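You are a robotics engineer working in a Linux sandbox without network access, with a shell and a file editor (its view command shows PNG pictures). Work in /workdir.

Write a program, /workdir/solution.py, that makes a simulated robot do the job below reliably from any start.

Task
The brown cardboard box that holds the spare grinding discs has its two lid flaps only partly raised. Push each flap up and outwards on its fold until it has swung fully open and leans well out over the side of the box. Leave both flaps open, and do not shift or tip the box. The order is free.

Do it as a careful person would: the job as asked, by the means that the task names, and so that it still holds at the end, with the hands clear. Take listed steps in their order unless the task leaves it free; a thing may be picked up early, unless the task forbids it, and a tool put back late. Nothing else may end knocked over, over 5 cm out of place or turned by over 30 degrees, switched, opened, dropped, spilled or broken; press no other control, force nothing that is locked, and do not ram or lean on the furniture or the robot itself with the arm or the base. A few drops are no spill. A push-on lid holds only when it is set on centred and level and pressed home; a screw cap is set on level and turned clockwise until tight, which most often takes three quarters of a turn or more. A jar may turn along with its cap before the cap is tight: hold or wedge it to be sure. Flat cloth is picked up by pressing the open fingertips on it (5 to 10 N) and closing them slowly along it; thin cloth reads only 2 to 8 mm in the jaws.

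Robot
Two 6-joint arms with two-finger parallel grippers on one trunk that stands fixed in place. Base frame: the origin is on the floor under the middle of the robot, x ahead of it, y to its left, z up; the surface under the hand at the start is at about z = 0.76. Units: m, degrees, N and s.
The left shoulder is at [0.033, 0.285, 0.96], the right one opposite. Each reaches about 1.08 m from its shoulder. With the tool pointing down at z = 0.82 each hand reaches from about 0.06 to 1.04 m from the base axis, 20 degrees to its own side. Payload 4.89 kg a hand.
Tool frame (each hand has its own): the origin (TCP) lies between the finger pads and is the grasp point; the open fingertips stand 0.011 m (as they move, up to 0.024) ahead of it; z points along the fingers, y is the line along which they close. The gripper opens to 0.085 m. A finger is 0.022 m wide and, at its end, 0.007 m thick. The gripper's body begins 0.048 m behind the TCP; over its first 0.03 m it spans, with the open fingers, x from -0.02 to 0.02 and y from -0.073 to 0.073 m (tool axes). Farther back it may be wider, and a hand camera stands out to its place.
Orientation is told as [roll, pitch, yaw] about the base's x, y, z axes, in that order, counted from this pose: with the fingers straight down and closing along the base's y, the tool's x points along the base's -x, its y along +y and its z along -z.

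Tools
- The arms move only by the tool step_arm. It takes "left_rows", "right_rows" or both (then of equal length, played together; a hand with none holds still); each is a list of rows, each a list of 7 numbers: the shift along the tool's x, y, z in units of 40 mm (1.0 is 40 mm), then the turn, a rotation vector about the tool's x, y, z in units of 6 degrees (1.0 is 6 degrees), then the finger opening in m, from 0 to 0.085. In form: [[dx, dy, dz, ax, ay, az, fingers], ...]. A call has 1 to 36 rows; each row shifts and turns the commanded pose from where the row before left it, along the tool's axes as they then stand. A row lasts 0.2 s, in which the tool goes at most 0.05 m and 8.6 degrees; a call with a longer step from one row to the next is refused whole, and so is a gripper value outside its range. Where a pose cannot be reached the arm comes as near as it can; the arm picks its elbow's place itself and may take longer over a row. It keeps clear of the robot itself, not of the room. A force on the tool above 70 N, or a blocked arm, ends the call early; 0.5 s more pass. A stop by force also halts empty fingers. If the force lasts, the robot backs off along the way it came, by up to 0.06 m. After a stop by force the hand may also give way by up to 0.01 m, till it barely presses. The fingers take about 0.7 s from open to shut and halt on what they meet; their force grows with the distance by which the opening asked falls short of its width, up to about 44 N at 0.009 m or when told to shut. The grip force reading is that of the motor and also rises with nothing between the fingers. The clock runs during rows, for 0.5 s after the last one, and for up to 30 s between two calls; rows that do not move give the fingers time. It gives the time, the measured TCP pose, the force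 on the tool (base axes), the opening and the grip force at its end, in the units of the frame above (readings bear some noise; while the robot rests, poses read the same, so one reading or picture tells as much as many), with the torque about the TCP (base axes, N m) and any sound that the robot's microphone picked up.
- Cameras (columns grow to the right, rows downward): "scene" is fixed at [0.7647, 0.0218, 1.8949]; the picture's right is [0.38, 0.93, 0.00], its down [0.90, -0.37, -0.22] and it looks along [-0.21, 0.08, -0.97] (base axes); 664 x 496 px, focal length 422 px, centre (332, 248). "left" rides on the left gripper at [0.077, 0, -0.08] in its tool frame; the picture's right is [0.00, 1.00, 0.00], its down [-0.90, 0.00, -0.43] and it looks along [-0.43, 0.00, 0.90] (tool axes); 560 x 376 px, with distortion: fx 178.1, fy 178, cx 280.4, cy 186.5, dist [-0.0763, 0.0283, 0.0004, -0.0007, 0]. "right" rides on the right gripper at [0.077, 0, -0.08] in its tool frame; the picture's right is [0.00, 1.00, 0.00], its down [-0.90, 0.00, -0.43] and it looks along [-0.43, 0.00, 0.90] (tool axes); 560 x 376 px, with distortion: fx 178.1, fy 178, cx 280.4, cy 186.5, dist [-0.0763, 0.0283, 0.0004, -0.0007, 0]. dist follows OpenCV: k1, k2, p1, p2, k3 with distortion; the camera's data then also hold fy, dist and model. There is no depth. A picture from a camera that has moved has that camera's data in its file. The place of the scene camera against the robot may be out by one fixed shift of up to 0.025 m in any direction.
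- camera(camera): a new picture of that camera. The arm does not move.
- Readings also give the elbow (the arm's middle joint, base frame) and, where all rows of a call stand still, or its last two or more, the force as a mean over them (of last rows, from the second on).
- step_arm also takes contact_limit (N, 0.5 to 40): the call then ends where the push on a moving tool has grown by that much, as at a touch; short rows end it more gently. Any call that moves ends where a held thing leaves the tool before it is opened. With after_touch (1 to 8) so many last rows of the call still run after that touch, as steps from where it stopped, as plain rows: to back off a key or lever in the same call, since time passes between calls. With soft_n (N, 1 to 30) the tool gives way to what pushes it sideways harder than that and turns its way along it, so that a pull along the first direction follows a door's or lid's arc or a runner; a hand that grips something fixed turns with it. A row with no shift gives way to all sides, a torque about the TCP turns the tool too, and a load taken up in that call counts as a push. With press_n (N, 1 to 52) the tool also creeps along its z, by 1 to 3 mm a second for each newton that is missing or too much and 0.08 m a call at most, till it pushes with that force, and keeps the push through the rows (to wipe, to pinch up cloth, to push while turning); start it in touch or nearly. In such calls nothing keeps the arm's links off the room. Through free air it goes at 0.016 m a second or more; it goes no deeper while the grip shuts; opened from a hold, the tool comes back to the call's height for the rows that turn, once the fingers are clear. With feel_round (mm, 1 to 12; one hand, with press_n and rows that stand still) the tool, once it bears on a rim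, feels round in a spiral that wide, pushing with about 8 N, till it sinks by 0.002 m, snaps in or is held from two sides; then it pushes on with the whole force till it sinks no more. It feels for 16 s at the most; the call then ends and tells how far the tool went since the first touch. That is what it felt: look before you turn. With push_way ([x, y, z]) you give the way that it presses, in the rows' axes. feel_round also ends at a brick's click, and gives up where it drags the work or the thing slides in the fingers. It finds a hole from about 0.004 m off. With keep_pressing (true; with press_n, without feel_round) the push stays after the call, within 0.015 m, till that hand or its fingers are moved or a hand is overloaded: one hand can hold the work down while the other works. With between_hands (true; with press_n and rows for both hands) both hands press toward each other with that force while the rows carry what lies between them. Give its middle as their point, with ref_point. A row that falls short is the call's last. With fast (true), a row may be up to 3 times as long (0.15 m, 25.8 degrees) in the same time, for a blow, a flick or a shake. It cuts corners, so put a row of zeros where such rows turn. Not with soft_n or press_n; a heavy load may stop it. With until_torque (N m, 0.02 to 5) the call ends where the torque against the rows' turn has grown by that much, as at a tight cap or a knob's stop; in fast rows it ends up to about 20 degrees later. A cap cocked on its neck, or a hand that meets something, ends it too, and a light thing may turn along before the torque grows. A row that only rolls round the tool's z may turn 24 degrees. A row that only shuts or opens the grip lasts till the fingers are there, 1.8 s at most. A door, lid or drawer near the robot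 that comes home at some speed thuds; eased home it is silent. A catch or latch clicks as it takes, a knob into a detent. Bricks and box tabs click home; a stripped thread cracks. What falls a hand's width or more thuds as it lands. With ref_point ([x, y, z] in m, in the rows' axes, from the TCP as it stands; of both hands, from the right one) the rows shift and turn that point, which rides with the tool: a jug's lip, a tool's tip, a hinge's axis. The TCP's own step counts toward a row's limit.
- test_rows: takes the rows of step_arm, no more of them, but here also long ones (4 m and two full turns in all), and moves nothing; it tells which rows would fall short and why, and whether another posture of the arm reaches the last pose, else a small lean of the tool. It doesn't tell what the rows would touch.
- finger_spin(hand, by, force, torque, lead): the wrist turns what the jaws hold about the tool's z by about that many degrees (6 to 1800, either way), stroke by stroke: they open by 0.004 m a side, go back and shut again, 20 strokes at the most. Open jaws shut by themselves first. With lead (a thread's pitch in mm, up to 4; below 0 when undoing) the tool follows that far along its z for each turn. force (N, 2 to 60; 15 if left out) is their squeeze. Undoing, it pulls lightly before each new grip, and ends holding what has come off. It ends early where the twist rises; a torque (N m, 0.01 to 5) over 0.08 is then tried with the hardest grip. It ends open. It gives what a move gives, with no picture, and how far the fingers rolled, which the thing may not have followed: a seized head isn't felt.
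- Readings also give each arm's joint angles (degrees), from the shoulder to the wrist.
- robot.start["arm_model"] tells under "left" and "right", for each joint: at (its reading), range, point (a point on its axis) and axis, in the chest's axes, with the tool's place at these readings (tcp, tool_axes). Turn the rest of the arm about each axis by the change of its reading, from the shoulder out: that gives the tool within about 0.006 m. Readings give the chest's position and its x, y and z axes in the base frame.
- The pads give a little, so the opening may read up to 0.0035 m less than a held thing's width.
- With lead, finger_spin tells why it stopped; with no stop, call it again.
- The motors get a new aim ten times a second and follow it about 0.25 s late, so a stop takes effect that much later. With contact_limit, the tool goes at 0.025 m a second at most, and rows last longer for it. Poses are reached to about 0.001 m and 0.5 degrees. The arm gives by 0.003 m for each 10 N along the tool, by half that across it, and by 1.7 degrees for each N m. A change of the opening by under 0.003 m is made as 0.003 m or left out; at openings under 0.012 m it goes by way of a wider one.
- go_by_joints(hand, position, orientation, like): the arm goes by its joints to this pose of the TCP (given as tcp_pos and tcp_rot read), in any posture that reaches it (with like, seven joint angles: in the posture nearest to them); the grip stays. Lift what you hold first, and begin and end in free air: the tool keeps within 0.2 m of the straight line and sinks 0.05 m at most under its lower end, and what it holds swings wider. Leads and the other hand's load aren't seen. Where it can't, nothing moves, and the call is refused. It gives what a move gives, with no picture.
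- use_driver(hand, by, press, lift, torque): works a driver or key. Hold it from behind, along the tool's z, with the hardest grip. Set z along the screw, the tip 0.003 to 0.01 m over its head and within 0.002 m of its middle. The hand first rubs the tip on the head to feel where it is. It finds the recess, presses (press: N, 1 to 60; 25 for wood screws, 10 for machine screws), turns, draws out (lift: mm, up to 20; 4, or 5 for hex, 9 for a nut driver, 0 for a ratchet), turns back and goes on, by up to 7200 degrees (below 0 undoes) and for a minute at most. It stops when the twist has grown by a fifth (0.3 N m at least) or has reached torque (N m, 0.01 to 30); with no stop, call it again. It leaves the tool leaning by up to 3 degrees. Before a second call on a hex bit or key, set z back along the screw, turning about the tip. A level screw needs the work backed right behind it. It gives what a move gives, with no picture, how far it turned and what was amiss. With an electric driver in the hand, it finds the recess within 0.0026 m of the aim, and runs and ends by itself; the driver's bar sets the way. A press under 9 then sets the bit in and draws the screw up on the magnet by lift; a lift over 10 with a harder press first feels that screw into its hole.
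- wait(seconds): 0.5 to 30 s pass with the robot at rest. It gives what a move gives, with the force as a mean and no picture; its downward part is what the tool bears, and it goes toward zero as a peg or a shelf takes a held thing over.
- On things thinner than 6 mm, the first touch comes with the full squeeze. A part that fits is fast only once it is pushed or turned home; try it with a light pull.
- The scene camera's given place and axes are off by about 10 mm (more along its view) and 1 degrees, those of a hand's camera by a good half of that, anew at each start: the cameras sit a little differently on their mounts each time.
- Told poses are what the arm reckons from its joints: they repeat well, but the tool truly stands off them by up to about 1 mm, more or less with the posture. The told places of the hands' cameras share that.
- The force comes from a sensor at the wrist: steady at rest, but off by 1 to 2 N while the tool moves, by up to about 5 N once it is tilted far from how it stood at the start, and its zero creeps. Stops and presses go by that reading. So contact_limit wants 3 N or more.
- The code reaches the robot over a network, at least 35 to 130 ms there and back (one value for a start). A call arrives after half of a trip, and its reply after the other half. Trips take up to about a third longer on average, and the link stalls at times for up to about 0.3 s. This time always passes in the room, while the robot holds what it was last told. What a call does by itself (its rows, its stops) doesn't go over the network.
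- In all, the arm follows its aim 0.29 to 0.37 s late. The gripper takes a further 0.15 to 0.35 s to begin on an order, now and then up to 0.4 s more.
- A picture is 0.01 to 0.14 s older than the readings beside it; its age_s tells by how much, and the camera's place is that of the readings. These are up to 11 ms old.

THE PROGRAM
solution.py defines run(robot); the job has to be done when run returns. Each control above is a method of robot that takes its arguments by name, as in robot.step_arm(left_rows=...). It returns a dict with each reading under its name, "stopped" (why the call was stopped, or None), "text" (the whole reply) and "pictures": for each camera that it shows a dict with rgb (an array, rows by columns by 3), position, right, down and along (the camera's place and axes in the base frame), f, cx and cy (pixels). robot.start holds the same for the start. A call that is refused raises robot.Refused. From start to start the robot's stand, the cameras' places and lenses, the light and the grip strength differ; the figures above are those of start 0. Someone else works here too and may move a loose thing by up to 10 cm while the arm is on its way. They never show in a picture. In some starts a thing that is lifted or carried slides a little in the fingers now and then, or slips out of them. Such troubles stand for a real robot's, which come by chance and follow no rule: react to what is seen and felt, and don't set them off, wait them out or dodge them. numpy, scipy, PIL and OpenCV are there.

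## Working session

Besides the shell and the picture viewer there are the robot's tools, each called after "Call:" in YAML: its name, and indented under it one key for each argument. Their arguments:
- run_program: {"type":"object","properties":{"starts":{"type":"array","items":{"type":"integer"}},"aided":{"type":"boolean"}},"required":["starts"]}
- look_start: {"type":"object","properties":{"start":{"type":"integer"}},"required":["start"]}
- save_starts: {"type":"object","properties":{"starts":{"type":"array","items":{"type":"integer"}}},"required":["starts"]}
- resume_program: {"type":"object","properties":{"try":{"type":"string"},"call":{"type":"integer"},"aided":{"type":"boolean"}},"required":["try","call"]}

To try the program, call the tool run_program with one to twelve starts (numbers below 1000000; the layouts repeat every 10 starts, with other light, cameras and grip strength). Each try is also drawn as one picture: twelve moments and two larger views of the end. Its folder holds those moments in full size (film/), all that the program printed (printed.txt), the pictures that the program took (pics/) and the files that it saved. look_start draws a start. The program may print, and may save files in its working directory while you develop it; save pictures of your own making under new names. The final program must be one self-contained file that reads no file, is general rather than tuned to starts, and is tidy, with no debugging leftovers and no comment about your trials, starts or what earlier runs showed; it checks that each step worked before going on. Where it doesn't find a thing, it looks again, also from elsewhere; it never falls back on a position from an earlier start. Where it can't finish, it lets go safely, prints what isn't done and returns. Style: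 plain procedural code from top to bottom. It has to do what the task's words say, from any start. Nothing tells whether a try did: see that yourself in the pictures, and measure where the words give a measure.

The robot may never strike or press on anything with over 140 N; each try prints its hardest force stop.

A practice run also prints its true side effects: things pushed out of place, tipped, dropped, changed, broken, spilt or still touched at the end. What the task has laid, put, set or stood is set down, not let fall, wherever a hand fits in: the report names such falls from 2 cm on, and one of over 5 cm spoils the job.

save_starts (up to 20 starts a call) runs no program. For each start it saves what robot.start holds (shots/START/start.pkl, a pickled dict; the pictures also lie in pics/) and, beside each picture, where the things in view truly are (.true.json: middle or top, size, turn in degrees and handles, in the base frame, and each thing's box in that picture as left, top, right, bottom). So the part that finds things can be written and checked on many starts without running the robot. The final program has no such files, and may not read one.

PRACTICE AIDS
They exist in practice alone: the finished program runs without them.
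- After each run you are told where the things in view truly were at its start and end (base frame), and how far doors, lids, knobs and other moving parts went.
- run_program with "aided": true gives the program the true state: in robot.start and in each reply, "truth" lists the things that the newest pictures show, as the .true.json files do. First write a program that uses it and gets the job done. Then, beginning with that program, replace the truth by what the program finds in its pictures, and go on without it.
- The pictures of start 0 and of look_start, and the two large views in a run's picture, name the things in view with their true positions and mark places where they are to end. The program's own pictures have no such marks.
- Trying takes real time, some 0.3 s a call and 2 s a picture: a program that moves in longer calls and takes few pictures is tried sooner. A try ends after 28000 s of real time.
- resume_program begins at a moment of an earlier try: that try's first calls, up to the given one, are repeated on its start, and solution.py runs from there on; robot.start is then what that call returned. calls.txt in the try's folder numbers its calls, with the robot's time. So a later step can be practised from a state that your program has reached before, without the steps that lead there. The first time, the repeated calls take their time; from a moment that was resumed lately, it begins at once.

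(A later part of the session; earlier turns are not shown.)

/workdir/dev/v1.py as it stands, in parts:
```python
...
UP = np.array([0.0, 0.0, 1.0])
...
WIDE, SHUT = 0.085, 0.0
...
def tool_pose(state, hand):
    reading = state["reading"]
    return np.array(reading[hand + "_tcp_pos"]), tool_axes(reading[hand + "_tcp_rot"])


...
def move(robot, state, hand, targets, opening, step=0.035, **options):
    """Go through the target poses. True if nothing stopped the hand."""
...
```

```bash
cd /workdir && ls runs | tail -20 && cat solution.py
```

```text
002_start0
003_start2
004_start1
004_start2
005_start10
005_start14
005_start17
005_start18
005_start3
005_start4
005_start5
005_start7
006_start100
006_start101
006_start102
"""Open both lid flaps of the cardboard box.

A wire model of the box (rim and two flaps) is fitted to the edges in pictures from
several viewpoints. The shut fingertips then swing each flap outwards on its fold and
ease it down until its stop is felt. Fresh pictures check every push.
"""
import itertools

import cv2
import numpy as np
from scipy.optimize import least_squares
from scipy.spatial.transform import Rotation

UP = np.array([0.0, 0.0, 1.0])
BENCH_Z = 0.76

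# The robot.
SIDE = {"left": 1, "right": -1}
SHOULDER = np.array([0.033, 0.285, 0.96])
TOOL_DOWN = np.diag([-1.0, 1.0, -1.0])
LENS_IN_TOOL = np.array([0.077, 0.0, -0.08])
FINGERTIP_AHEAD = 0.024
FINGERTIP_HALF = np.array([0.011, 0.007])
WIDE, SHUT = 0.085, 0.0
MAX_ROWS = 36
# How far each camera may sit off its told place (m) and axes (rad).
CAMERA_DOUBT = {"scene": (0.015, 0.018), "left": (0.005, 0.009), "right": (0.005, 0.009)}

# A box is nine numbers: the middle of its rim, the direction from the near fold to the far
# one, the distance between the folds, their length, the depth of a flap, and the angle of
# each flap (0 is shut, pi / 2 is upright).
X, Y, Z, YAW, WIDTH, LENGTH, DEPTH, NEAR, FAR = range(9)
BOX_DOUBT = np.array([0.05, 0.05, 0.05, 0.3, 0.03, 0.05, 0.015, 0.5, 0.5])
FLAP_NAMES = {NEAR: "front", FAR: "back"}
# Pairs of corners: the outline of each flap, then the rim at both ends.
EDGES = np.array([(2, 3), (0, 1), (0, 2), (1, 3), (6, 7), (4, 5), (4, 6), (5, 7), (0, 4), (1, 5)])
FLAP_EDGES = {NEAR: [0, 0, 2, 3], FAR: [4, 4, 6, 7]}  # The long free edge counts twice.
RIM_EDGES = [1, 5, 8, 9]
# The least edge support (at most 0.6) for the whole fit, in each close view and for each flap.
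GOOD_FIT, GOOD_VIEW, GOOD_FLAP = 0.42, 0.35, 0.30

# Where the left camera stands (the right one mirrors it) and where both look, in a search.
LOOKOUTS = [
    ((0.45, 0.25, 1.38), (0.80, 0.00, 0.92)),
    ((0.55, 0.20, 1.42), (0.80, 0.00, 0.92)),
    ((0.45, 0.20, 1.40), (0.70, 0.35, 0.92)),
    ((0.45, 0.20, 1.40), (0.70, -0.35, 0.92)),
    ((0.32, 0.22, 1.42), (0.50, 0.00, 0.92)),
]

SWING_TO = np.radians(135)
WELL_OPEN = np.radians(140)
EASE_DOWN = 0.0355
TRIES = 4


def dot(a, b):
    return (a * b).sum(-1)


def unit(v):
    return v / np.maximum(np.linalg.norm(v, axis=-1, keepdims=True), 1e-9)


# ---------------------------------------------------------------- pictures


def make_view(name, picture, offset):
    """A picture with its edge fields; offset corrects the camera's place and axes."""
    rgb = cv2.GaussianBlur(picture["rgb"].astype(np.float32), (0, 0), 1.0)
    level = cv2.GaussianBlur(rgb, (0, 0), 3.0) + 40
    gx = cv2.Sobel(rgb, cv2.CV_32F, 1, 0, scale=1 / 8) / level
    gy = cv2.Sobel(rgb, cv2.CV_32F, 0, 1, scale=1 / 8) / level
    xx, yy, xy = (gx * gx).mean(2), (gy * gy).mean(2), (gx * gy).mean(2)
    strength = np.sqrt(xx + yy + 1e-12)[..., None]
    # Each pixel holds its edge's doubled normal angle as a vector, longer for more contrast.
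    sharp = np.dstack([xx - yy, 2 * xy]) / (strength * (strength + 0.03))
    blur = 4.0 if name == "scene" else 2.5
    soft = cv2.GaussianBlur(sharp, (0, 0), blur) * blur / 1.8
    return dict(picture, name=name, offset=offset, sharp=sharp, soft=soft)


def camera_axes(view):
    return np.array([view["right"], view["down"], view["along"]])


def project(view, points):
    turn = cv2.Rodrigues(view["offset"][3:])[0]
    local = (points - view["position"]) @ (camera_axes(view).T @ turn) + view["offset"][:3]
    depth = np.maximum(local[..., 2], 1e-3)
    x, y = np.clip(local[..., 0] / depth, -4, 4), np.clip(local[..., 1] / depth, -4, 4)
    k1, k2, p1, p2, k3 = view.get("dist", np.zeros(5))
    r2 = x * x + y * y
    gain = 1 + r2 * (k1 + r2 * (k2 + r2 * k3))
    u = view["f"] * (x * gain + 2 * p1 * x * y + p2 * (r2 + 2 * x * x))
    v = view.get("fy", view["f"]) * (y * gain + p1 * (r2 + 2 * y * y) + 2 * p2 * x * y)
    return np.stack([view["cx"] + u, view["cy"] + v], -1)


def sight_rays(view, pixels):
    lens = np.array([[view["f"], 0, view["cx"]], [0, view.get("fy", view["f"]), view["cy"]], [0, 0, 1]])
    dist = np.array(view.get("dist", np.zeros(5)), float)
    flat = cv2.undistortPoints(pixels.reshape(-1, 1, 2).astype(float), lens, dist)[:, 0]
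    return (np.c_[flat, np.ones(len(flat))] @ camera_axes(view)).reshape(*pixels.shape[:-1], 3)


def in_picture(view, pixels):
    height, width = view["rgb"].shape[:2]
    return ((pixels > 2) & (pixels < [width - 3, height - 3])).all(-1)


def lookup(image, pixels):
    height, width = image.shape[:2]
    index = np.clip(pixels + 0.5, 0, [width - 1, height - 1]).astype(int)
    return image[index[..., 1], index[..., 0]]


def line_normals(pixels):
    way = unit(np.gradient(pixels, axis=-2))
    return np.stack([-way[..., 1], way[..., 0]], -1)


def edge_response(field, pixels, normals):
    """How strongly the picture has an edge with this normal at each pixel."""
    nx, ny = normals[..., 0], normals[..., 1]
    return dot(lookup(field, pixels), np.stack([nx * nx - ny * ny, 2 * nx * ny], -1))


# ---------------------------------------------------------------- the box model


def box_axes(box):
    """Level unit vectors across the folds (away from the robot) and along them."""
    yaw = box[..., YAW]
    across = np.stack([np.cos(yaw), np.sin(yaw), np.zeros_like(yaw)], -1)
    return across, np.cross(UP, across)


def box_corners(box):
    """For each flap: both ends of its fold, then both ends of its free edge."""
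    across, along = box_axes(box)
    half = along * box[..., LENGTH, None] / 2
    corners = []
    for flap, out in ((NEAR, -across), (FAR, across)):
        angle = box[..., flap, None]
        fold = box[..., :3] + out * box[..., WIDTH, None] / 2
        edge = fold + box[..., DEPTH, None] * (np.sin(angle) * UP - np.cos(angle) * out)
        corners += [fold - half, fold + half, edge - half, edge + half]
    return np.stack(corners, -2)


def points_between(ends, count):
    share = np.arange(1, count + 1)[:, None] / (count + 1)
    return ends[..., :1, :] * (1 - share) + ends[..., 1:, :] * share


def edge_points(box, count):
    return points_between(box_corners(box)[..., EDGES, :], count)


def unhidden(view, box, points):
    """Which of the points no flap hides from the camera."""
    corners = box_corners(box)[..., None, None, :, :] - view["position"]
    rays = points - view["position"]
    clear = np.ones(points.shape[:-1], bool)
    for first in (0, 4):
        origin = corners[..., first, :]
        a, b = corners[..., first + 1, :] - origin, corners[..., first + 2, :] - origin
        normal = np.cross(a, b)
        share = dot(origin, normal) / (dot(rays, normal) + 1e-12)
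        hit = share[..., None] * rays - origin
        s, t = dot(hit, a) / dot(a, a), dot(hit, b) / dot(b, b)
        clear &= ~((share > 0) & (share < 0.98) & (s > 0) & (s < 1) & (t > 0) & (t < 1))
    return clear


def view_score(view, box, field, edges=slice(None)):
    """How well the picture bears out these edges of the box (or of each of many boxes)."""
    points = edge_points(box, 6)[..., edges, :, :]
    pixels = project(view, points)
    seen = in_picture(view, pixels) & unhidden(view, box, points)
    support = np.minimum(edge_response(view[field], pixels, line_normals(pixels)), 0.6) * seen
    return support.sum((-2, -1)) / np.maximum(seen.sum((-2, -1)), 0.7 * seen.shape[-2] * seen.shape[-1])


def box_score(views, box, field, edges=slice(None)):
    return np.mean([view_score(view, box, field, edges) for view in views], 0)


def is_cardboard(views, box):
    """Whether the fitted thing has the proportions of a carton and brown flaps."""
    if not (0.05 < box[DEPTH] < 0.16 and 0.35 < box[DEPTH] / box[WIDTH] < 0.65):
        return False
    lines = edge_points(box, 8)
    faces = (lines[[0, 4]] + lines[[1, 5]]) / 2
    rgb = np.concatenate([lookup(view["rgb"], project(view, faces)) for view in views], 1).astype(float)
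    warmth = (rgb[..., 0] - rgb[..., 2]) / (rgb[..., 0] + 25)
    overexposed = rgb[..., 0] > 235
    return bool(np.mean((warmth > 0.1) | overexposed) > 0.7)


# ---------------------------------------------------------------- finding and fitting the box


def level_edges(views, keep):
    """The long level edges above the bench that all views bear out best, as pairs of ends."""
    found = [np.empty((0, 2, 3))]
    for view in views:
        grey = (255 * np.sqrt(view["rgb"][..., 0] / 255)).astype(np.uint8)
        segments = cv2.createLineSegmentDetector().detect(grey)[0]
        if segments is None:
            continue
        rays = sight_rays(view, segments.reshape(-1, 2, 2))
        rays = rays[(rays[..., 2] < -0.1).all(1)]
        for z in BENCH_Z + np.arange(0.12, 0.42, 0.008):
            ends = view["position"] + rays * (z - view["position"][2]) / rays[..., 2:]
            length = np.linalg.norm(ends[:, 1] - ends[:, 0], axis=1)
            distance = np.linalg.norm(ends.mean(1)[:, :2], axis=1)
            found.append(ends[(length > 0.14) & (length < 0.45) & (distance < 1.25)])
    ends = np.concatenate(found)
    support = np.zeros(len(ends))
    for view in views:
        pixels = project(view, points_between(ends, 12))
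        response = edge_response(view["soft"], pixels, line_normals(pixels))
        support += (np.minimum(response, 0.6) * in_picture(view, pixels)).mean(-1)
    return ends[np.argsort(-support)[:keep]]


def boxes_from_edges(ends):
    """Cartons of many widths and flap angles that have one of these edges as a flap's free edge."""
    middle, span = ends.mean(1), ends[:, 1] - ends[:, 0]
    length = np.linalg.norm(span, axis=1)
    yaw = np.arctan2(span[:, 1], span[:, 0]) % np.pi - np.pi / 2
    across = np.c_[np.cos(yaw), np.sin(yaw), np.zeros_like(yaw)]
    boxes = []
    for side in (-1, 1):
        for width in np.arange(0.12, 0.30, 0.025):
            for angle in np.radians([35, 50, 65, 80]):
                centre = middle - width / 2 * (side * (1 - np.cos(angle)) * across + np.sin(angle) * UP)
                shape = np.tile([width, 0.0, width / 2, angle, angle], (len(ends), 1))
                shape[:, 1] = length
                boxes.append(np.c_[centre, yaw, shape])
    return np.concatenate(boxes)


def best_distinct(views, boxes, count, edges=slice(None)):
    chosen = []
    for box in boxes[np.argsort(-box_score(views, boxes, "soft", edges))[:600]]:
        if all(np.abs(box_corners(box) - box_corners(other)).max() > 0.03 for other in chosen):
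            chosen.append(box)
            if len(chosen) == count:
                break
    return chosen


def match_edges(view, box, reach):
    """For points on the model's edges, the best picture edge within reach (pixels) sideways."""
    points = edge_points(box, 10)
    pixels = project(view, points)
    normals = line_normals(pixels)
    seen = in_picture(view, pixels) & unhidden(view, box, points)
    steps = np.arange(-reach, reach + 0.1, 0.5)
    probes = pixels[..., None, :] + steps[:, None] * normals[..., None, :]
    response = edge_response(view["sharp"], probes, normals[..., None, :])
    response = 0.5 * response + 0.25 * (np.roll(response, 1, -1) + np.roll(response, -1, -1))
    response *= np.exp(-0.5 * (steps / reach) ** 2)
    place = dot(pixels, normals) + steps[response.argmax(-1)]
    return normals, place, 1.5 * seen * np.clip(response.max(-1) - 0.1, 0, 0.5)


def refine(views, guess):
    """Fit the box and the cameras' offsets together. Returns score, box and corrected views."""
    offsets = {view["name"]: view["offset"] for view in views}
    names = list(offsets)
    doubt = np.concatenate([BOX_DOUBT] + [np.repeat(CAMERA_DOUBT[name], 3) for name in names])

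    def unpack(change):
        values = change * doubt
        shifts = dict(zip(names, values[9:].reshape(-1, 6)))
        return guess + values[:9], [dict(view, offset=shifts[view["name"]]) for view in views]

    def misfit(change, matches, spread):
        box, corrected = unpack(change)
        points = edge_points(box, 10)
        parts = [change]
        for view, (normals, place, weight) in zip(corrected, matches):
            off = (dot(project(view, points), normals) - place) / spread
            parts.append((weight * off / (1 + off * off) ** 0.25).ravel())
        return np.concatenate(parts)

    change = np.concatenate([np.zeros(9)] + [offsets[name] for name in names]) / doubt
    for reach in (13, 9, 6, 4, 3, 2):
        box, corrected = unpack(change)
        matches = [match_edges(view, box, reach) for view in corrected]
        change = least_squares(misfit, change, args=(matches, reach / 3), max_nfev=4).x
    box, corrected = unpack(change)
    return box_score(corrected, box, "sharp"), box, corrected


def best_fit(views, guesses):
    """The best believable fit from these guesses as (box, corrected views), or None."""
    fits = [refine(views, guess) for guess in guesses]
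    for score, box, corrected in sorted(fits, key=lambda fit: -fit[0]):
        if score > GOOD_FIT and is_cardboard(corrected, box):
            return box, corrected
    return None


def fresh_guesses(views):
    return best_distinct(views, boxes_from_edges(level_edges(views, 150)), 10)


def shifted_boxes(box, turns):
    """The box slid about on the bench and turned by each of these angles (degrees)."""
    slide = np.arange(-0.12, 0.121, 0.01)
    grid = np.stack(np.meshgrid(slide, slide, np.radians(turns)), -1).reshape(-1, 3)
    boxes = np.tile(box, (len(grid), 1))
    boxes[:, [X, Y, YAW]] += grid
    return boxes


def with_best_angles(views, box):
    """The box with each flap at the angle that suits it best, short of lying on the rim."""
    angles = np.radians(np.arange(24, 181, 3))
    for flap in (NEAR, FAR, NEAR):
        boxes = np.tile(box, (len(angles), 1))
        boxes[:, flap] = angles
        box = boxes[box_score(views, boxes, "soft", FLAP_EDGES[flap]).argmax()]
    return box


def guesses_near(views, box):
    """Guesses for a box seen before, which may have been moved and whose flaps may stand anyhow."""
    around = shifted_boxes(box, np.arange(-24, 25, 6))
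    places = [box] + best_distinct(views, around, 2) + best_distinct(views, around, 3, RIM_EDGES)
    return [with_best_angles(views, place) for place in places]


# ---------------------------------------------------------------- moving the arms


def tool_axes(roll_pitch_yaw):
    return Rotation.from_euler("xyz", roll_pitch_yaw, degrees=True).as_matrix() @ TOOL_DOWN


def tool_pose(state, hand):
    reading = state["reading"]
    return np.array(reading[hand + "_tcp_pos"]), tool_axes(reading[hand + "_tcp_rot"])


def make_rows(pose, targets, opening, step, turn=7.0):
    """Rows through the target poses, none longer than step (m) or turn (degrees)."""
    rows = []
    place, axes = pose
    for next_place, next_axes in targets:
        shift = next_place - place
        spin = Rotation.from_matrix(axes.T @ next_axes).as_rotvec(degrees=True)
        count = int(max(1, np.ceil(np.linalg.norm(shift) / step), np.ceil(np.linalg.norm(spin) / turn)))
        for _ in range(count):
            rows.append((axes.T @ shift / count / 0.04).tolist() + (spin / count / 6).tolist() + [opening])
            axes = axes @ Rotation.from_rotvec(spin / count, degrees=True).as_matrix()
        place, axes = next_place, next_axes
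    return rows


def move(robot, state, hand, targets, opening, step=0.035, **options):
    """Go through the target poses. True if nothing stopped the hand."""
    rows = make_rows(tool_pose(state, hand), targets, opening, step)
    for first in range(0, len(rows), MAX_ROWS):
        state["reading"] = robot.step_arm(**{hand + "_rows": rows[first:first + MAX_ROWS]}, **options)
        if state["reading"]["stopped"]:
            return False
    return True


def is_at(state, hand, pose):
    return np.linalg.norm(tool_pose(state, hand)[0] - pose[0]) < 0.005


def camera_pose(eye, target):
    """The tool pose that puts its camera at eye, with the target in the picture clear of the fingers."""
    way = np.subtract(target, eye)
    lean = np.degrees(np.arctan2(np.hypot(way[0], way[1]), -way[2])) - 12
    axes = tool_axes([0, -lean, np.degrees(np.arctan2(way[1], way[0]))])
    return eye - axes @ LENS_IN_TOOL, axes


def go_look(robot, state, hand, eye, target):
    pose = camera_pose(eye, target)
    # The pose is given twice, so that the hand has come to rest for a picture.
    return is_at(state, hand, pose) or move(robot, state, hand, [pose, pose], WIDE)


def stand_back(robot, state, hand, target, eye=LOOKOUTS[0][0]):
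    return go_look(robot, state, hand, np.multiply(eye, [1, SIDE[hand], 1]), target)


def take_view(robot, state, name):
    return make_view(name, robot.camera(camera=name)["pictures"][name], state["offsets"][name])


# ---------------------------------------------------------------- looking


def working_hand(box):
    return "left" if box[Y] >= 0 else "right"


def other_hand(hand):
    return "right" if hand == "left" else "left"


def look_closely(robot, state, box, round_number, search_anew):
    """Measure the box from one end and from the front. None if the pictures don't agree on it."""
    hand = working_hand(box)
    other = other_hand(hand)
    across, along = box_axes(box)
    side = along * SIDE[hand]
    target = box[:3] + 0.03 * UP
    # The hand stays well above the bench's clutter; later rounds look from higher and farther round.
    top = max(box[Z] + box[DEPTH], BENCH_Z + 0.3)
    above = np.r_[box[:2], top + 0.145 + 0.03 * round_number]
    if not stand_back(robot, state, other, target):
        return None
    views = []
    for eye in (above - 0.10 * across + 0.27 * side, above - 0.24 * across + 0.04 * (UP + round_number * side)):
        if not go_look(robot, state, hand, eye, target):
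            return None
        views.append(take_view(robot, state, hand))
    views += [take_view(robot, state, "scene"), take_view(robot, state, other)]
    fit = best_fit(views, guesses_near(views, box) + (fresh_guesses(views) if search_anew else []))
    if fit is None:
        return None
    box, views = fit
    if any(view_score(view, box, "sharp") < GOOD_VIEW for view in views[:2]):
        return None
    if any(box_score(views, box, "sharp", edges) < GOOD_FLAP for edges in FLAP_EDGES.values()):
        return None
    state["offsets"].update({view["name"]: view["offset"] for view in views})
    return box


def measure_box(robot, state, box, search_anew=False):
    for round_number in range(3):
        measured = look_closely(robot, state, box, round_number, search_anew)
        if measured is not None:
            return measured
    return None


def find_box(robot, state):
    """Search the bench from one lookout after another, and measure what is found from close by."""
    for eye, target in LOOKOUTS:
        if not all(stand_back(robot, state, hand, target, eye) for hand in SIDE):
            continue
        views = [take_view(robot, state, name) for name in CAMERA_DOUBT]
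        fit = best_fit(views, fresh_guesses(views))
        box = None if fit is None else measure_box(robot, state, fit[0], search_anew=True)
        if box is not None:
            return box
    return None


def box_still_there(view, box):
    """Whether the picture fits the box as well where it was measured as anywhere around."""
    boxes = shifted_boxes(box, [0])
    scores = view_score(view, boxes, "soft")
    here = np.linalg.norm(boxes[:, :2] - box[:2], axis=1) < 0.012
    return scores[here].max() > scores.max() - 0.04


# ---------------------------------------------------------------- pushing


def touching_place(box, flap, axes, angle, overlap):
    """Where the TCP is when the shut fingers touch the flap's inside, overlap past its free edge."""
    out = box_axes(box)[0] * (1 if flap == FAR else -1)
    to_edge = np.sin(angle) * UP - np.cos(angle) * out
    inward = -np.sin(angle) * out - np.cos(angle) * UP
    edge = box[:3] + out * box[WIDTH] / 2 + box[DEPTH] * to_edge
    pointing = axes[:, 2]
    if pointing @ inward <= 0:
        # The fingertip meets the flap's face.
        tip = edge - overlap * to_edge
    else:
        # The flap leans over the fingertip, and its free edge meets the finger's side.
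        tip = edge + overlap * pointing
        inward = unit(inward - (inward @ pointing) * pointing)
    return tip + inward * (np.abs(inward @ axes[:, :2]) @ FINGERTIP_HALF) - FINGERTIP_AHEAD * pointing


def plan_push(robot, state, hand, box, flap):
    """Poses for one push with the most upright hand that reaches them all, or None."""
    across, along = box_axes(box)
    out = across * (1 if flap == FAR else -1)
    heading = unit((box[:3] + out * box[WIDTH] / 2 - SHOULDER * [1, SIDE[hand], 1]) * [1, 1, 0])
    gap = box[WIDTH] - box[DEPTH] * (np.cos(box[NEAR]) + np.cos(box[FAR]))
    clearance = min(0.03, gap / 2 - FINGERTIP_HALF[0])
    angles = np.linspace(min(box[flap], SWING_TO - 0.2), SWING_TO, 9)
    # The fingers rise a little faster than the flap's edge, so that friction lifts it and can't wedge it.
    overlaps = box[DEPTH] * np.interp(np.degrees(angles), [60, 100], [0.38, 0.28])
    for share, lean in itertools.product((0.12, 0.3), range(0, 56, 5)):
        aside = along * SIDE[hand] * share * box[LENGTH]
        axes = tool_axes([0, -lean, np.degrees(np.arctan2(heading[1], heading[0]))])
        arc = [touching_place(box, flap, axes, a, o) + aside for a, o in zip(angles, overlaps)]
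        entry = arc[0] - clearance * out
        places = [entry + 0.085 * UP, entry, *arc, arc[-1] - EASE_DOWN * UP, arc[-1] + 0.08 * UP]
        with_margin = [(place + 0.015 * heading, axes) for place in places]
        rows = make_rows(tool_pose(state, hand), with_margin, SHUT, step=1.0, turn=180)
        if "fall short" not in robot.test_rows(**{hand + "_rows": rows})["text"]:
            return [(place, axes) for place in places]
    return None


def lift_clear(robot, state, hand, height):
    place, axes = tool_pose(state, hand)
    if place[2] < height:
        move(robot, state, hand, [(np.r_[place[:2], height], axes)], SHUT, step=0.015)


def push_flap(robot, state, hand, box, poses):
    """Play one planned push and lift the hand clear. True if it ended at the fold's stop."""
    hover, entry, *arc, low, high = poses
    if not (move(robot, state, hand, [hover, hover], SHUT) and is_at(state, hand, hover)):
        return False
    if not box_still_there(take_view(robot, state, hand), box):
        return False
    swung = all(move(robot, state, hand, part, SHUT, step=0.005, contact_limit=4) for part in ([entry], arc))
    # The last stretch is slow and straight down, which has the least leverage to tip the box.
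    at_stop = swung and not move(robot, state, hand, [low], SHUT, step=0.001, contact_limit=3)
    if not swung and np.linalg.norm(tool_pose(state, hand)[0][:2] - entry[0][:2]) > 0.005:
        move(robot, state, hand, [entry], SHUT, step=0.005, contact_limit=4)
    lift_clear(robot, state, hand, max(hover[0][2], high[0][2]))
    return at_stop


def open_flap(robot, state, box, flap):
    """Push until the stop was felt and the pictures show the flap well open. Returns the box as last seen."""
    for _ in range(TRIES):
        hand = working_hand(box)
        if not stand_back(robot, state, other_hand(hand), box[:3] + 0.03 * UP):
            break
        poses = plan_push(robot, state, hand, box, flap)
        if poses is None:
            print(f"The {FLAP_NAMES[flap]} flap is out of reach.")
            break
        at_stop = push_flap(robot, state, hand, box, poses)
        expected = box.copy()
        if at_stop:
            expected[flap] = WELL_OPEN
        box = measure_box(robot, state, expected)
        if box is None or (at_stop and box[flap] > WELL_OPEN):
            break
    return box


def open_box(robot, state):
    box = find_box(robot, state)
    if box is None:
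        print("Not done: the box was not found, and neither flap was opened.")
        return
    first = box
    # The front flap goes first: the leaning hand passes over it on the way to the back one.
    for flap, name in FLAP_NAMES.items():
        box = open_flap(robot, state, box, flap)
        if box is None:
            print(f"Not done: the box could not be made out after working on its {name} flap.")
            return
        if box[flap] < WELL_OPEN:
            break
    for flap, name in FLAP_NAMES.items():
        verdict = "Done" if box[flap] > WELL_OPEN else "Not done"
        print(f"{verdict}: the {name} flap stands at {np.degrees(box[flap]):.0f} degrees from shut.")
    print(f"The box stands {1000 * np.linalg.norm(box[:2] - first[:2]):.0f} mm from where it was first measured.")


def run(robot):
    state = {"reading": robot.start, "offsets": {name: np.zeros(6) for name in CAMERA_DOUBT}}
    try:
        open_box(robot, state)
    except robot.Refused as refusal:
        print(f"Not done: the robot refused a call, so the flaps may not be open ({refusal}).")
    for hand in SIDE:
        lift_clear(robot, state, hand, BENCH_Z + 0.4)
        stand_back(robot, state, hand, LOOKOUTS[0][1])
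```

```bash
cd /workdir && ls runs/006_start101 && cat runs/006_start101/printed.txt && cut -c1-260 runs/006_start101/calls.txt
```

```text
calls.txt
film
film.png
pics
printed.txt
solution.py
Done: the front flap stands at 149 degrees from shut.
Done: the back flap stands at 150 degrees from shut.
The box stands 3 mm from where it was first measured.
1 2.2 s step_arm
2 4.5 s step_arm
3 4.6 s camera
4 4.7 s camera
5 4.8 s camera
6 8.1 s step_arm
7 10.5 s step_arm
8 10.5 s camera
9 13.6 s step_arm
10 13.7 s camera
11 13.8 s camera
12 13.9 s camera
13 18.0 s test_rows
14 18.0 s test_rows
15 20.1 s step_arm
16 20.2 s camera
17 24.3 s step_arm
18 26.2 s step_arm
19 27.8 s step_arm
20 29.7 s step_arm
21 32.1 s step_arm
22 32.2 s camera
23 35.3 s step_arm
24 35.4 s camera
25 35.4 s camera
26 35.5 s camera
27 37.2 s test_rows
28 37.3 s test_rows
29 39.5 s step_arm
30 39.6 s camera
31 43.6 s step_arm
32 45.8 s step_arm
33 47.6 s step_arm
34 49.5 s step_arm
35 51.9 s step_arm
36 52.0 s camera
37 55.1 s step_arm
38 55.1 s camera
39 55.2 s camera
40 55.3 s camera
41 56.9 s test_rows
42 57.0 s test_rows
43 59.1 s step_arm
44 59.1 s camera
45 63.2 s step_arm
46 65.1 s step_arm
47 66.7 s step_arm
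48 68.6 s step_arm
49 71.2 s step_arm
50 71.2 s camera
51 74.3 s step_arm
52 74.4 s camera
53 74.5 s camera
54 74.5 s camera
55 76.1 s test_rows
56 76.2 s test_rows
57 78.2 s step_arm
58 78.3 s camera
59 82.4 s step_arm
60 89.3 s step_arm
61 92.3 s step_arm
62 94.3 s step_arm
63 96.8 s step_arm
64 96.8 s camera
65 99.9 s step_arm
66 100.0 s camera
67 100.1 s camera
68 100.2 s camera
69 101.8 s test_rows
70 101.9 s test_rows
71 102.0 s test_rows
72 102.1 s test_rows
73 102.2 s test_rows
74 102.3 s test_rows
75 102.4 s test_rows
76 104.4 s step_arm
77 104.5 s camera
78 108.6 s step_arm
79 115.4 s step_arm
80 118.9 s step_arm
81 121.0 s step_arm
82 123.4 s step_arm
83 123.5 s camera
84 126.6 s step_arm
85 126.6 s camera
86 126.7 s camera
87 126.8 s camera
88 129.6 s step_arm
89 132.1 s step_arm
```

View /workdir/runs/006_start101/film.png

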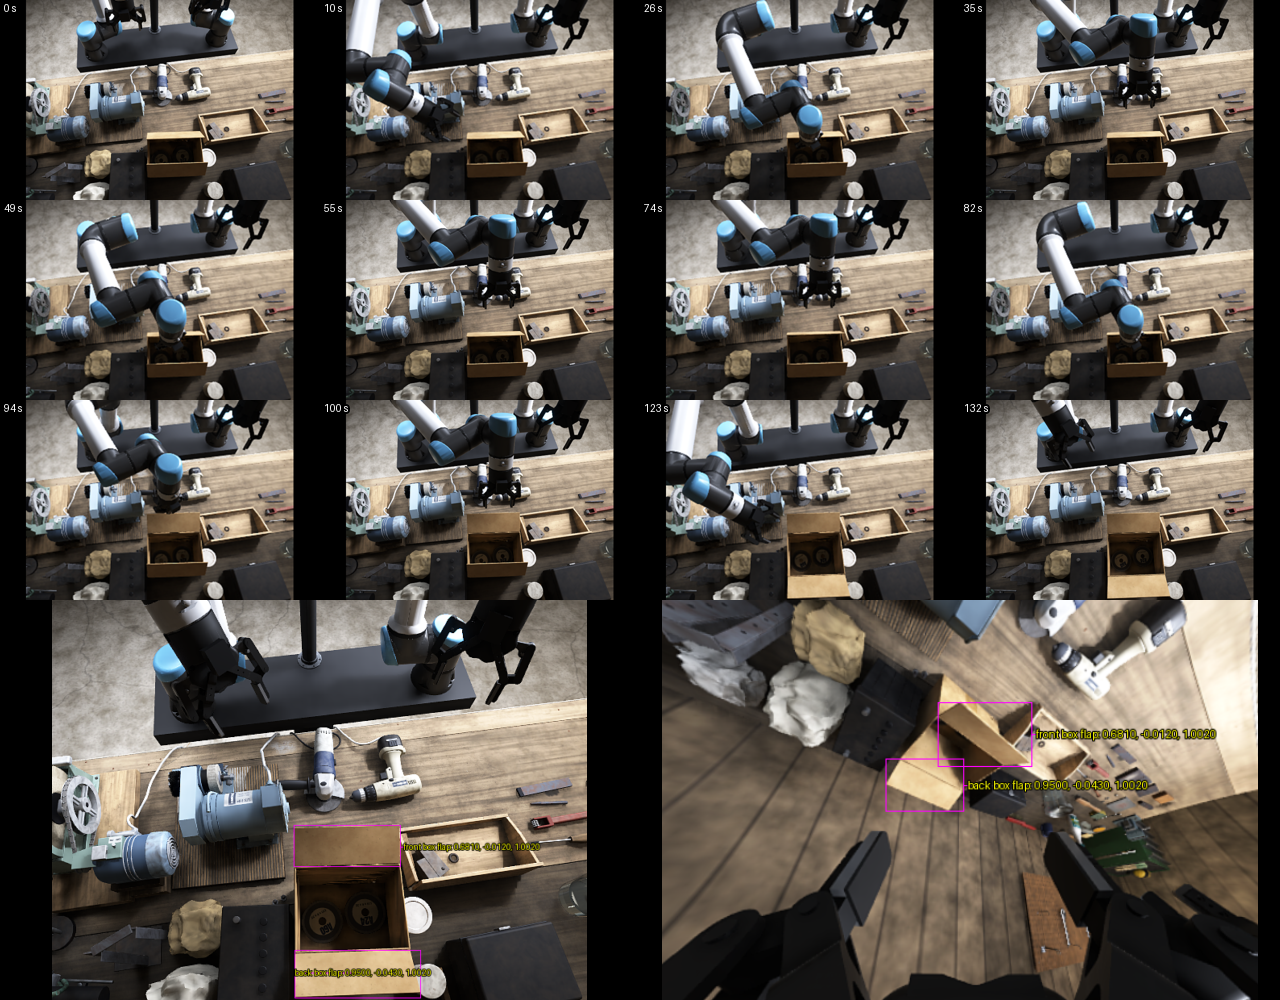

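```bash
cd /workdir && ls runs/006_start101/pics runs/006_start101/film; cat runs/006_start100/calls.txt | head -30; cat runs/006_start102/calls.txt | head -30
```

```text
runs/006_start101/film:
00_0s.png
01_10s.png
02_26s.png
03_35s.png
04_49s.png
05_55s.png
06_74s.png
07_82s.png
08_94s.png
09_100s.png
10_123s.png
11_132s.png

runs/006_start101/pics:
000_left.json
000_left.png
000_right.json
000_right.png
000_scene.json
000_scene.png
003_scene.json
003_scene.png
004_left.json
004_left.png
005_right.json
005_right.png
009_right.json
009_right.png
011_right.json
011_right.png
012_scene.json
012_scene.png
013_left.json
013_left.png
018_right.json
018_right.png
026_right.json
026_right.png
028_right.json
028_right.png
029_scene.json
029_scene.png
030_left.json
030_left.png
034_right.json
034_right.png
042_right.json
042_right.png
045_right.json
045_right.png
046_scene.json
046_scene.png
047_left.json
047_left.png
051_right.json
051_right.png
059_right.json
059_right.png
062_right.json
062_right.png
063_scene.json
063_scene.png
064_left.json
064_left.png
068_right.json
068_right.png
077_right.json
077_right.png
080_right.json
080_right.png
081_scene.json
081_scene.png
082_left.json
082_left.png
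091_right.json
091_right.png
100_right.json
100_right.png
102_right.json
102_right.png
103_scene.json
103_scene.png
104_left.json
104_left.png
1 2.2 s step_arm
2 4.5 s step_arm
3 4.6 s camera
4 4.7 s camera
5 4.8 s camera
6 8.1 s step_arm
7 11.7 s step_arm
8 11.7 s camera
9 15.7 s step_arm
10 15.8 s camera
11 15.8 s camera
12 16.0 s camera
13 20.1 s test_rows
14 20.2 s test_rows
15 22.6 s step_arm
16 22.7 s camera
17 26.8 s step_arm
18 34.3 s step_arm
19 39.4 s step_arm
20 41.5 s step_arm
21 44.4 s step_arm
22 44.5 s camera
23 47.4 s step_arm
24 47.4 s camera
25 47.5 s camera
26 47.7 s camera
27 49.3 s test_rows
28 49.4 s test_rows
29 49.4 s test_rows
30 49.5 s test_rows
1 2.3 s step_arm
2 4.6 s step_arm
3 4.7 s camera
4 4.8 s camera
5 4.8 s camera
6 8.2 s step_arm
7 10.7 s step_arm
8 10.7 s camera
9 13.8 s step_arm
10 13.9 s camera
11 14.0 s camera
12 14.1 s camera
13 18.3 s test_rows
14 18.4 s test_rows
15 18.5 s test_rows
16 21.0 s step_arm
17 21.1 s camera
18 25.2 s step_arm
19 32.9 s step_arm
20 38.5 s step_arm
21 40.6 s step_arm
22 43.5 s step_arm
23 43.6 s camera
24 46.7 s step_arm
25 46.8 s camera
26 46.9 s camera
27 47.0 s camera
28 48.6 s test_rows
29 48.7 s test_rows
30 48.7 s test_rows
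```

```bash
cd /workdir && cp solution.py dev/v1.py && cat > dev/logwrap.txt <<'EOF'


# ---- development wrapper
_plain_run = run


class _Log:
    def __init__(self, robot):
        self._r = robot
        self.start = robot.start
        self.Refused = robot.Refused
        self.n = 0

    def test_rows(self, **k):
        self.n += 1
        return self._r.test_rows(**k)

    def camera(self, **k):
        self.n += 1
        return self._r.camera(**k)

    def step_arm(self, **k):
        self.n += 1
        r = self._r.step_arm(**k)
        hand = "left" if "left_rows" in k else "right"
        if "contact_limit" in k:
            print(self.n, hand, len(k[hand + "_rows"]), "rows lim", k["contact_limit"], "t", r["t"], "pos", r[hand + "_tcp_pos"], "rot", r[hand + "_tcp_rot"], "F", r[hand + "_wrist_force"], "T", r[hand + "_wrist_torque"], "STOP:", r["stopped"])
            if r["stopped"]:
                print("    ", r["text"][:400].replace("\n", " | "))
        return r


_plain_measure = measure_box


def measure_box(robot, state, box, search_anew=False):
    b = _plain_measure(robot, state, box, search_anew)
    print("box", None if b is None else (np.round(b[[0, 1, 2, 4, 5, 6]], 4).tolist(), np.round(np.degrees(b[[3, 7, 8]]), 1).tolist()))
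    return b


def run(robot):
    _plain_run(_Log(robot))
EOF
cat dev/v1.py dev/logwrap.txt > solution.py
```

```text
(no output)
```

Call:
run_program:
  starts: [101]
  aided: true

```text
start 101: the program ran to its end; ended at 94 s after 61 calls; force stops 0; side effects: none; picture: runs/007_start101/film.png
truly, at the start (base frame, m): front box flap middle [0.744, -0.019, 1.02], turned to 60.0 degrees (shut 0.0, open 150.0); back box flap middle [0.888, -0.036, 1.02], turned to 60.0 degrees (shut 0.0, open 150.0); bench grinder switch middle [0.441, -0.176, 0.888], turned to 0.0 degrees (shut 0.0, open 60.0)
truly, at the end (base frame, m): front box flap middle [0.681, -0.012, 1.002], turned to 150.0 degrees (shut 0.0, open 150.0); back box flap middle [0.95, -0.043, 1.002], turned to 150.0 degrees (shut 0.0, open 150.0)
truly, parts that move: front box flap turns from 0 (shut) to 150 (open) degrees: 60 at the start, 60 to 150 on the way, 150 at the end; back box flap turns from 0 (shut) to 150 (open) degrees: 60 at the start, 59.9 to 150 on the way, 150 at the end; bench grinder switch turns from 0 (shut) to 60 (open) degrees: 0 at the start, 0 to 0 on the way, 0 at the end; spindle lock button slides from 0 (shut) to 3 (open) mm: -0 at the start, -0 to -0 on the way, -0 at the end; drill chuck turns from 0 (shut) to 360 (open) degrees: 0 at the start, 0 to 0 on the way, 0 at the end; grinding disc turns from 0 (shut) to 360 (open) degrees: -0 at the start, -0 to -0 on the way, -0 at the end; drill torque collar turns from 0 (shut) to 120 (open) degrees: 0 at the start, 0 to 0 on the way, 0 at the end
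19 right 5 rows lim 4 t 27.8 pos [0.8028, -0.0552, 1.0445] rot [0.0, -4.8, 21.6] F [-0.8, 0.1, 0.5] T [-0.03, -0.13, 0.0] STOP: None
box ([0.8116, -0.025, 0.9706, 0.1974, 0.2608, 0.0987], [-6.1, 64.9, 62.6])
31 right 17 rows lim 4 t 43.5 pos [0.7962, -0.0549, 1.0481] rot [-0.1, -4.8, 21.4] F [-0.2, 0.2, 0.6] T [-0.01, -0.05, 0.01] STOP: None
32 right 34 rows lim 4 t 51.0 pos [0.6643, -0.0418, 1.0507] rot [-0.3, -5.2, 21.9] F [0.5, -0.1, 0.0] T [0.04, 0.04, 0.02] STOP: None
33 right 35 rows lim 3 t 54.0 pos [0.6647, -0.0421, 1.0421] rot [-0.3, -5.2, 21.9] F [0.7, -0.2, 0.6] T [0.01, -0.1, 0.0] STOP: stopped in row 12 (right hand): the force on the tool changed by as much as was asked; the commanded pose now lies on the row's line, as far along as the tool got
     t: 54.0 | left_tcp_pos: [0.5368, 0.182, 1.3636] | left_tcp_rot: [0.2, -37.4, -37.8] | left_wrist_force: [-0.6, 2.0, -1.3] | left_wrist_torque: [-0.26, -0.13, -0.19] | left_opening: 0.0851 | left_finger_force: 0.1 | left_joint angles: [2.3, -12.2, 0.0, 83.2, 103.0, 69.5, -29.5] | left_elbow: [-0.03, 0.4169, 1.375] | right_tcp_pos: [0.6647, -0.0421, 1.0421] | right_tcp_rot: [-0.3, -5.2, 21.9] | right_wrist_force: [0.7, -
box ([0.8167, -0.0272, 0.9685, 0.1922, 0.2569, 0.1004], [-6.5, 148.9, 62.4])
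50 right 17 rows lim 4 t 70.2 pos [0.8274, -0.0636, 1.0393] rot [0.1, -29.9, 15.4] F [0.7, -0.1, 1.5] T [-0.01, 0.08, 0.03] STOP: None
51 right 30 rows lim 4 t 76.9 pos [0.9451, -0.0777, 1.0439] rot [0.1, -29.8, 15.9] F [0.8, -0.1, 0.9] T [0.0, 0.05, 0.05] STOP: None
52 right 36 rows lim 3 t 80.7 pos [0.9442, -0.0772, 1.0312] rot [-0.1, -30.3, 15.5] F [0.4, 0.9, 1.6] T [0.0, 0.09, 0.01] STOP: stopped in row 16 (right hand): the force on the tool changed by as much as was asked; the commanded pose now lies on the row's line, as far along as the tool got
     t: 80.7 | left_tcp_pos: [0.5367, 0.182, 1.3637] | left_tcp_rot: [0.2, -37.4, -37.8] | left_wrist_force: [-0.7, 1.6, -1.4] | left_wrist_torque: [-0.22, -0.12, -0.15] | left_opening: 0.0851 | left_finger_force: 0.0 | left_joint angles: [2.3, -12.2, 0.0, 83.2, 103.0, 69.5, -29.5] | left_elbow: [-0.03, 0.4169, 1.375] | right_tcp_pos: [0.9442, -0.0772, 1.0312] | right_tcp_rot: [-0.1, -30.3, 15.5] | right_wrist_force: [0.4, 
box ([0.8146, -0.0259, 0.9668, 0.1885, 0.2583, 0.1001], [-6.5, 148.7, 150.2])
Done: the front flap stands at 149 degrees from shut.
Done: the back flap stands at 150 degrees from shut.
The box stands 1 mm from where it was first measured.
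```

```bash
cd /workdir && cat runs/007_start101/printed.txt | cut -c1-330
```

```text
box ([0.8136, -0.0257, 0.9714, 0.2, 0.2573, 0.0983], [-6.4, 60.6, 59.1])
17 right 18 rows lim 4 t 24.0 pos [0.8029, -0.0555, 1.0451] rot [-0.3, -5.3, 21.6] F [-0.1, -0.2, 0.8] T [0.03, -0.02, 0.01] STOP: None
18 right 34 rows lim 4 t 26.2 pos [0.7778, -0.0527, 1.0467] rot [0.0, -4.9, 21.6] F [-0.5, 0.3, 0.6] T [-0.01, -0.09, -0.01] STOP: stopped in row 8 (right hand): the force on the tool changed by as much as was asked; the commanded pose now lies on the row's line, as far along as the tool got
     t: 26.2 | left_tcp_pos: [0.5365, 0.182, 1.3638] | left_tcp_rot: [0.2, -37.4, -37.8] | left_wrist_force: [-0.8, 2.0, -1.2] | left_wrist_torque: [-0.25, -0.13, -0.18] | left_opening: 0.0851 | left_finger_force: 0.0 | left_joint angles: [2.3, -12.2, 0.0, 83.2, 103.0, 69.5, -29.5] | left_elbow: [-0.03, 0.4169, 1.375] | right_tc
19 right 5 rows lim 4 t 27.8 pos [0.8028, -0.0552, 1.0445] rot [0.0, -4.8, 21.6] F [-0.8, 0.1, 0.5] T [-0.03, -0.13, 0.0] STOP: None
box ([0.8116, -0.025, 0.9706, 0.1974, 0.2608, 0.0987], [-6.1, 64.9, 62.6])
31 right 17 rows lim 4 t 43.5 pos [0.7962, -0.0549, 1.0481] rot [-0.1, -4.8, 21.4] F [-0.2, 0.2, 0.6] T [-0.01, -0.05, 0.01] STOP: None
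32 right 34 rows lim 4 t 51.0 pos [0.6643, -0.0418, 1.0507] rot [-0.3, -5.2, 21.9] F [0.5, -0.1, 0.0] T [0.04, 0.04, 0.02] STOP: None
33 right 35 rows lim 3 t 54.0 pos [0.6647, -0.0421, 1.0421] rot [-0.3, -5.2, 21.9] F [0.7, -0.2, 0.6] T [0.01, -0.1, 0.0] STOP: stopped in row 12 (right hand): the force on the tool changed by as much as was asked; the commanded pose now lies on the row's line, as far along as the tool got
     t: 54.0 | left_tcp_pos: [0.5368, 0.182, 1.3636] | left_tcp_rot: [0.2, -37.4, -37.8] | left_wrist_force: [-0.6, 2.0, -1.3] | left_wrist_torque: [-0.26, -0.13, -0.19] | left_opening: 0.0851 | left_finger_force: 0.1 | left_joint angles: [2.3, -12.2, 0.0, 83.2, 103.0, 69.5, -29.5] | left_elbow: [-0.03, 0.4169, 1.375] | right_tc
box ([0.8167, -0.0272, 0.9685, 0.1922, 0.2569, 0.1004], [-6.5, 148.9, 62.4])
50 right 17 rows lim 4 t 70.2 pos [0.8274, -0.0636, 1.0393] rot [0.1, -29.9, 15.4] F [0.7, -0.1, 1.5] T [-0.01, 0.08, 0.03] STOP: None
51 right 30 rows lim 4 t 76.9 pos [0.9451, -0.0777, 1.0439] rot [0.1, -29.8, 15.9] F [0.8, -0.1, 0.9] T [0.0, 0.05, 0.05] STOP: None
52 right 36 rows lim 3 t 80.7 pos [0.9442, -0.0772, 1.0312] rot [-0.1, -30.3, 15.5] F [0.4, 0.9, 1.6] T [0.0, 0.09, 0.01] STOP: stopped in row 16 (right hand): the force on the tool changed by as much as was asked; the commanded pose now lies on the row's line, as far along as the tool got
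     t: 80.7 | left_tcp_pos: [0.5367, 0.182, 1.3637] | left_tcp_rot: [0.2, -37.4, -37.8] | left_wrist_force: [-0.7, 1.6, -1.4] | left_wrist_torque: [-0.22, -0.12, -0.15] | left_opening: 0.0851 | left_finger_force: 0.0 | left_joint angles: [2.3, -12.2, 0.0, 83.2, 103.0, 69.5, -29.5] | left_elbow: [-0.03, 0.4169, 1.375] | right_tc
box ([0.8146, -0.0259, 0.9668, 0.1885, 0.2583, 0.1001], [-6.5, 148.7, 150.2])
Done: the front flap stands at 149 degrees from shut.
Done: the back flap stands at 150 degrees from shut.
The box stands 1 mm from where it was first measured.
```

```bash
cd /workdir && cat > dev/exp_static.txt <<'EOF'


def run(robot):
    state = {"reading": robot.start}
    hand = "right"
    place, axes = tool_pose(state, hand)
    out = -np.array([np.cos(np.radians(-6.4)), np.sin(np.radians(-6.4)), 0])
    print("start", place)
    move(robot, state, hand, [(place + 0.016 * out, axes)], SHUT, step=0.003)
    for k in range(12):
        rows = [(axes.T @ out * 0.002 / 0.04).tolist() + [0, 0, 0, 0.0]] + [[0, 0, 0, 0, 0, 0, 0.0]] * 3
        r = robot.step_arm(right_rows=rows)
        print(k, r["right_tcp_pos"], r["right_wrist_force"], r["right_wrist_torque"], r["stopped"])
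        if k in (5, 9):
            robot.camera(camera="right")
        if np.linalg.norm(r["right_wrist_force"]) > 6:
            break
    state["reading"] = r
    move(robot, state, hand, [(place, axes), (place + 0.09 * UP, axes)], SHUT, step=0.01)
EOF
cat dev/v1.py dev/exp_static.txt > solution.py; sed -n 15,20p runs/007_start101/calls.txt
```

```text
15 19.6 s step_arm
16 19.7 s camera
17 24.0 s step_arm
18 26.2 s step_arm
19 27.8 s step_arm
20 29.8 s step_arm
```

Call:
resume_program:
  try: "007_start101"
  call: 17
  aided: true

```text
start 101: the program ran to its end; ended at 47 s after 16 calls; force stops 0; side effects: none; picture: runs/008_start101/film.png
truly, at the start (base frame, m): front box flap middle [0.744, -0.019, 1.02], turned to 60.0 degrees (shut 0.0, open 150.0); back box flap middle [0.888, -0.036, 1.02], turned to 60.0 degrees (shut 0.0, open 150.0); bench grinder switch middle [0.441, -0.176, 0.888], turned to 0.0 degrees (shut 0.0, open 60.0)
truly, at the end (base frame, m): front box flap middle [0.742, -0.019, 1.021], turned to 61.7 degrees (shut 0.0, open 150.0); back box flap middle [0.888, -0.036, 1.02], turned to 59.8 degrees (shut 0.0, open 150.0); cardboard box middle [0.815, -0.028, 0.869], turned -97.0 degrees; old car battery middle [0.9, -0.255, 0.865], turned -96.0 degrees; spare grinding disc middle [0.818, -0.088, 0.767], turned -70.0 degrees; spare grinding disc middle [0.812, 0.033, 0.767], turned -90.0 degrees; flanged hub middle [0.845, 0.149, 0.8], turned -90.0 degrees; short bolt middle [0.741, -0.187, 0.775], turned -90.0 degrees; grease tin lid middle [1.0, 0.144, 0.856], turned -90.0 degrees; short bolt middle [0.75, -0.212, 0.775], turned -90.0 degrees; grease tin middle [1.0, 0.144, 0.809],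 turned -90.0 degrees; wooden batten middle [0.673, 0.186, 0.781], turned -90.0 degrees
truly, parts that move: front box flap turns from 0 (shut) to 150 (open) degrees: 60 at the start, 59.6 to 62.4 on the way, 61.7 at the end; back box flap turns from 0 (shut) to 150 (open) degrees: 60 at the start, 59.8 to 60 on the way, 59.8 at the end; bench grinder switch turns from 0 (shut) to 60 (open) degrees: 0 at the start, 0 to 0 on the way, 0 at the end; spindle lock button slides from 0 (shut) to 3 (open) mm: -0 at the start, -0 to -0 on the way, -0 at the end; drill chuck turns from 0 (shut) to 360 (open) degrees: 0 at the start, 0 to 0 on the way, 0 at the end
start [ 0.8029 -0.0556  1.045 ]
0 [0.7853, -0.0534, 1.0449] [-0.1, -0.1, 0.1] [0.06, -0.03, 0.01] None
1 [0.7835, -0.053, 1.045] [0.2, 0.1, -0.4] [0.02, -0.01, 0.01] None
2 [0.7814, -0.0529, 1.045] [0.0, 0.3, 0.2] [-0.01, -0.03, -0.01] None
3 [0.7796, -0.0527, 1.0459] [1.5, -0.1, 2.5] [0.02, 0.06, 0.0] None
4 [0.7776, -0.0523, 1.0468] [2.0, -0.2, 4.9] [0.02, 0.05, -0.02] None
5 [0.7757, -0.0522, 1.0469] [2.8, -0.3, 5.2] [0.07, 0.12, -0.01] None
6 [0.7736, -0.0518, 1.0471] [2.1, 0.2, 4.9] [0.0, 0.03, -0.01] None
7 [0.772, -0.0518, 1.0473] [2.3, -0.2, 4.5] [0.05, 0.07, -0.02] None
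8 [0.7694, -0.0514, 1.0475] [2.0, -0.9, 4.5] [0.09, 0.02, 0.01] None
9 [0.7682, -0.0512, 1.0478] [2.4, -0.9, 4.3] [0.09, 0.09, 0.01] None
10 [0.7657, -0.0508, 1.0466] [2.1, -1.2, 4.9] [0.1, 0.07, 0.0] None
11 [0.7637, -0.051, 1.0472] [2.4, 1.5, 4.4] [0.0, 0.07, -0.04] None
```

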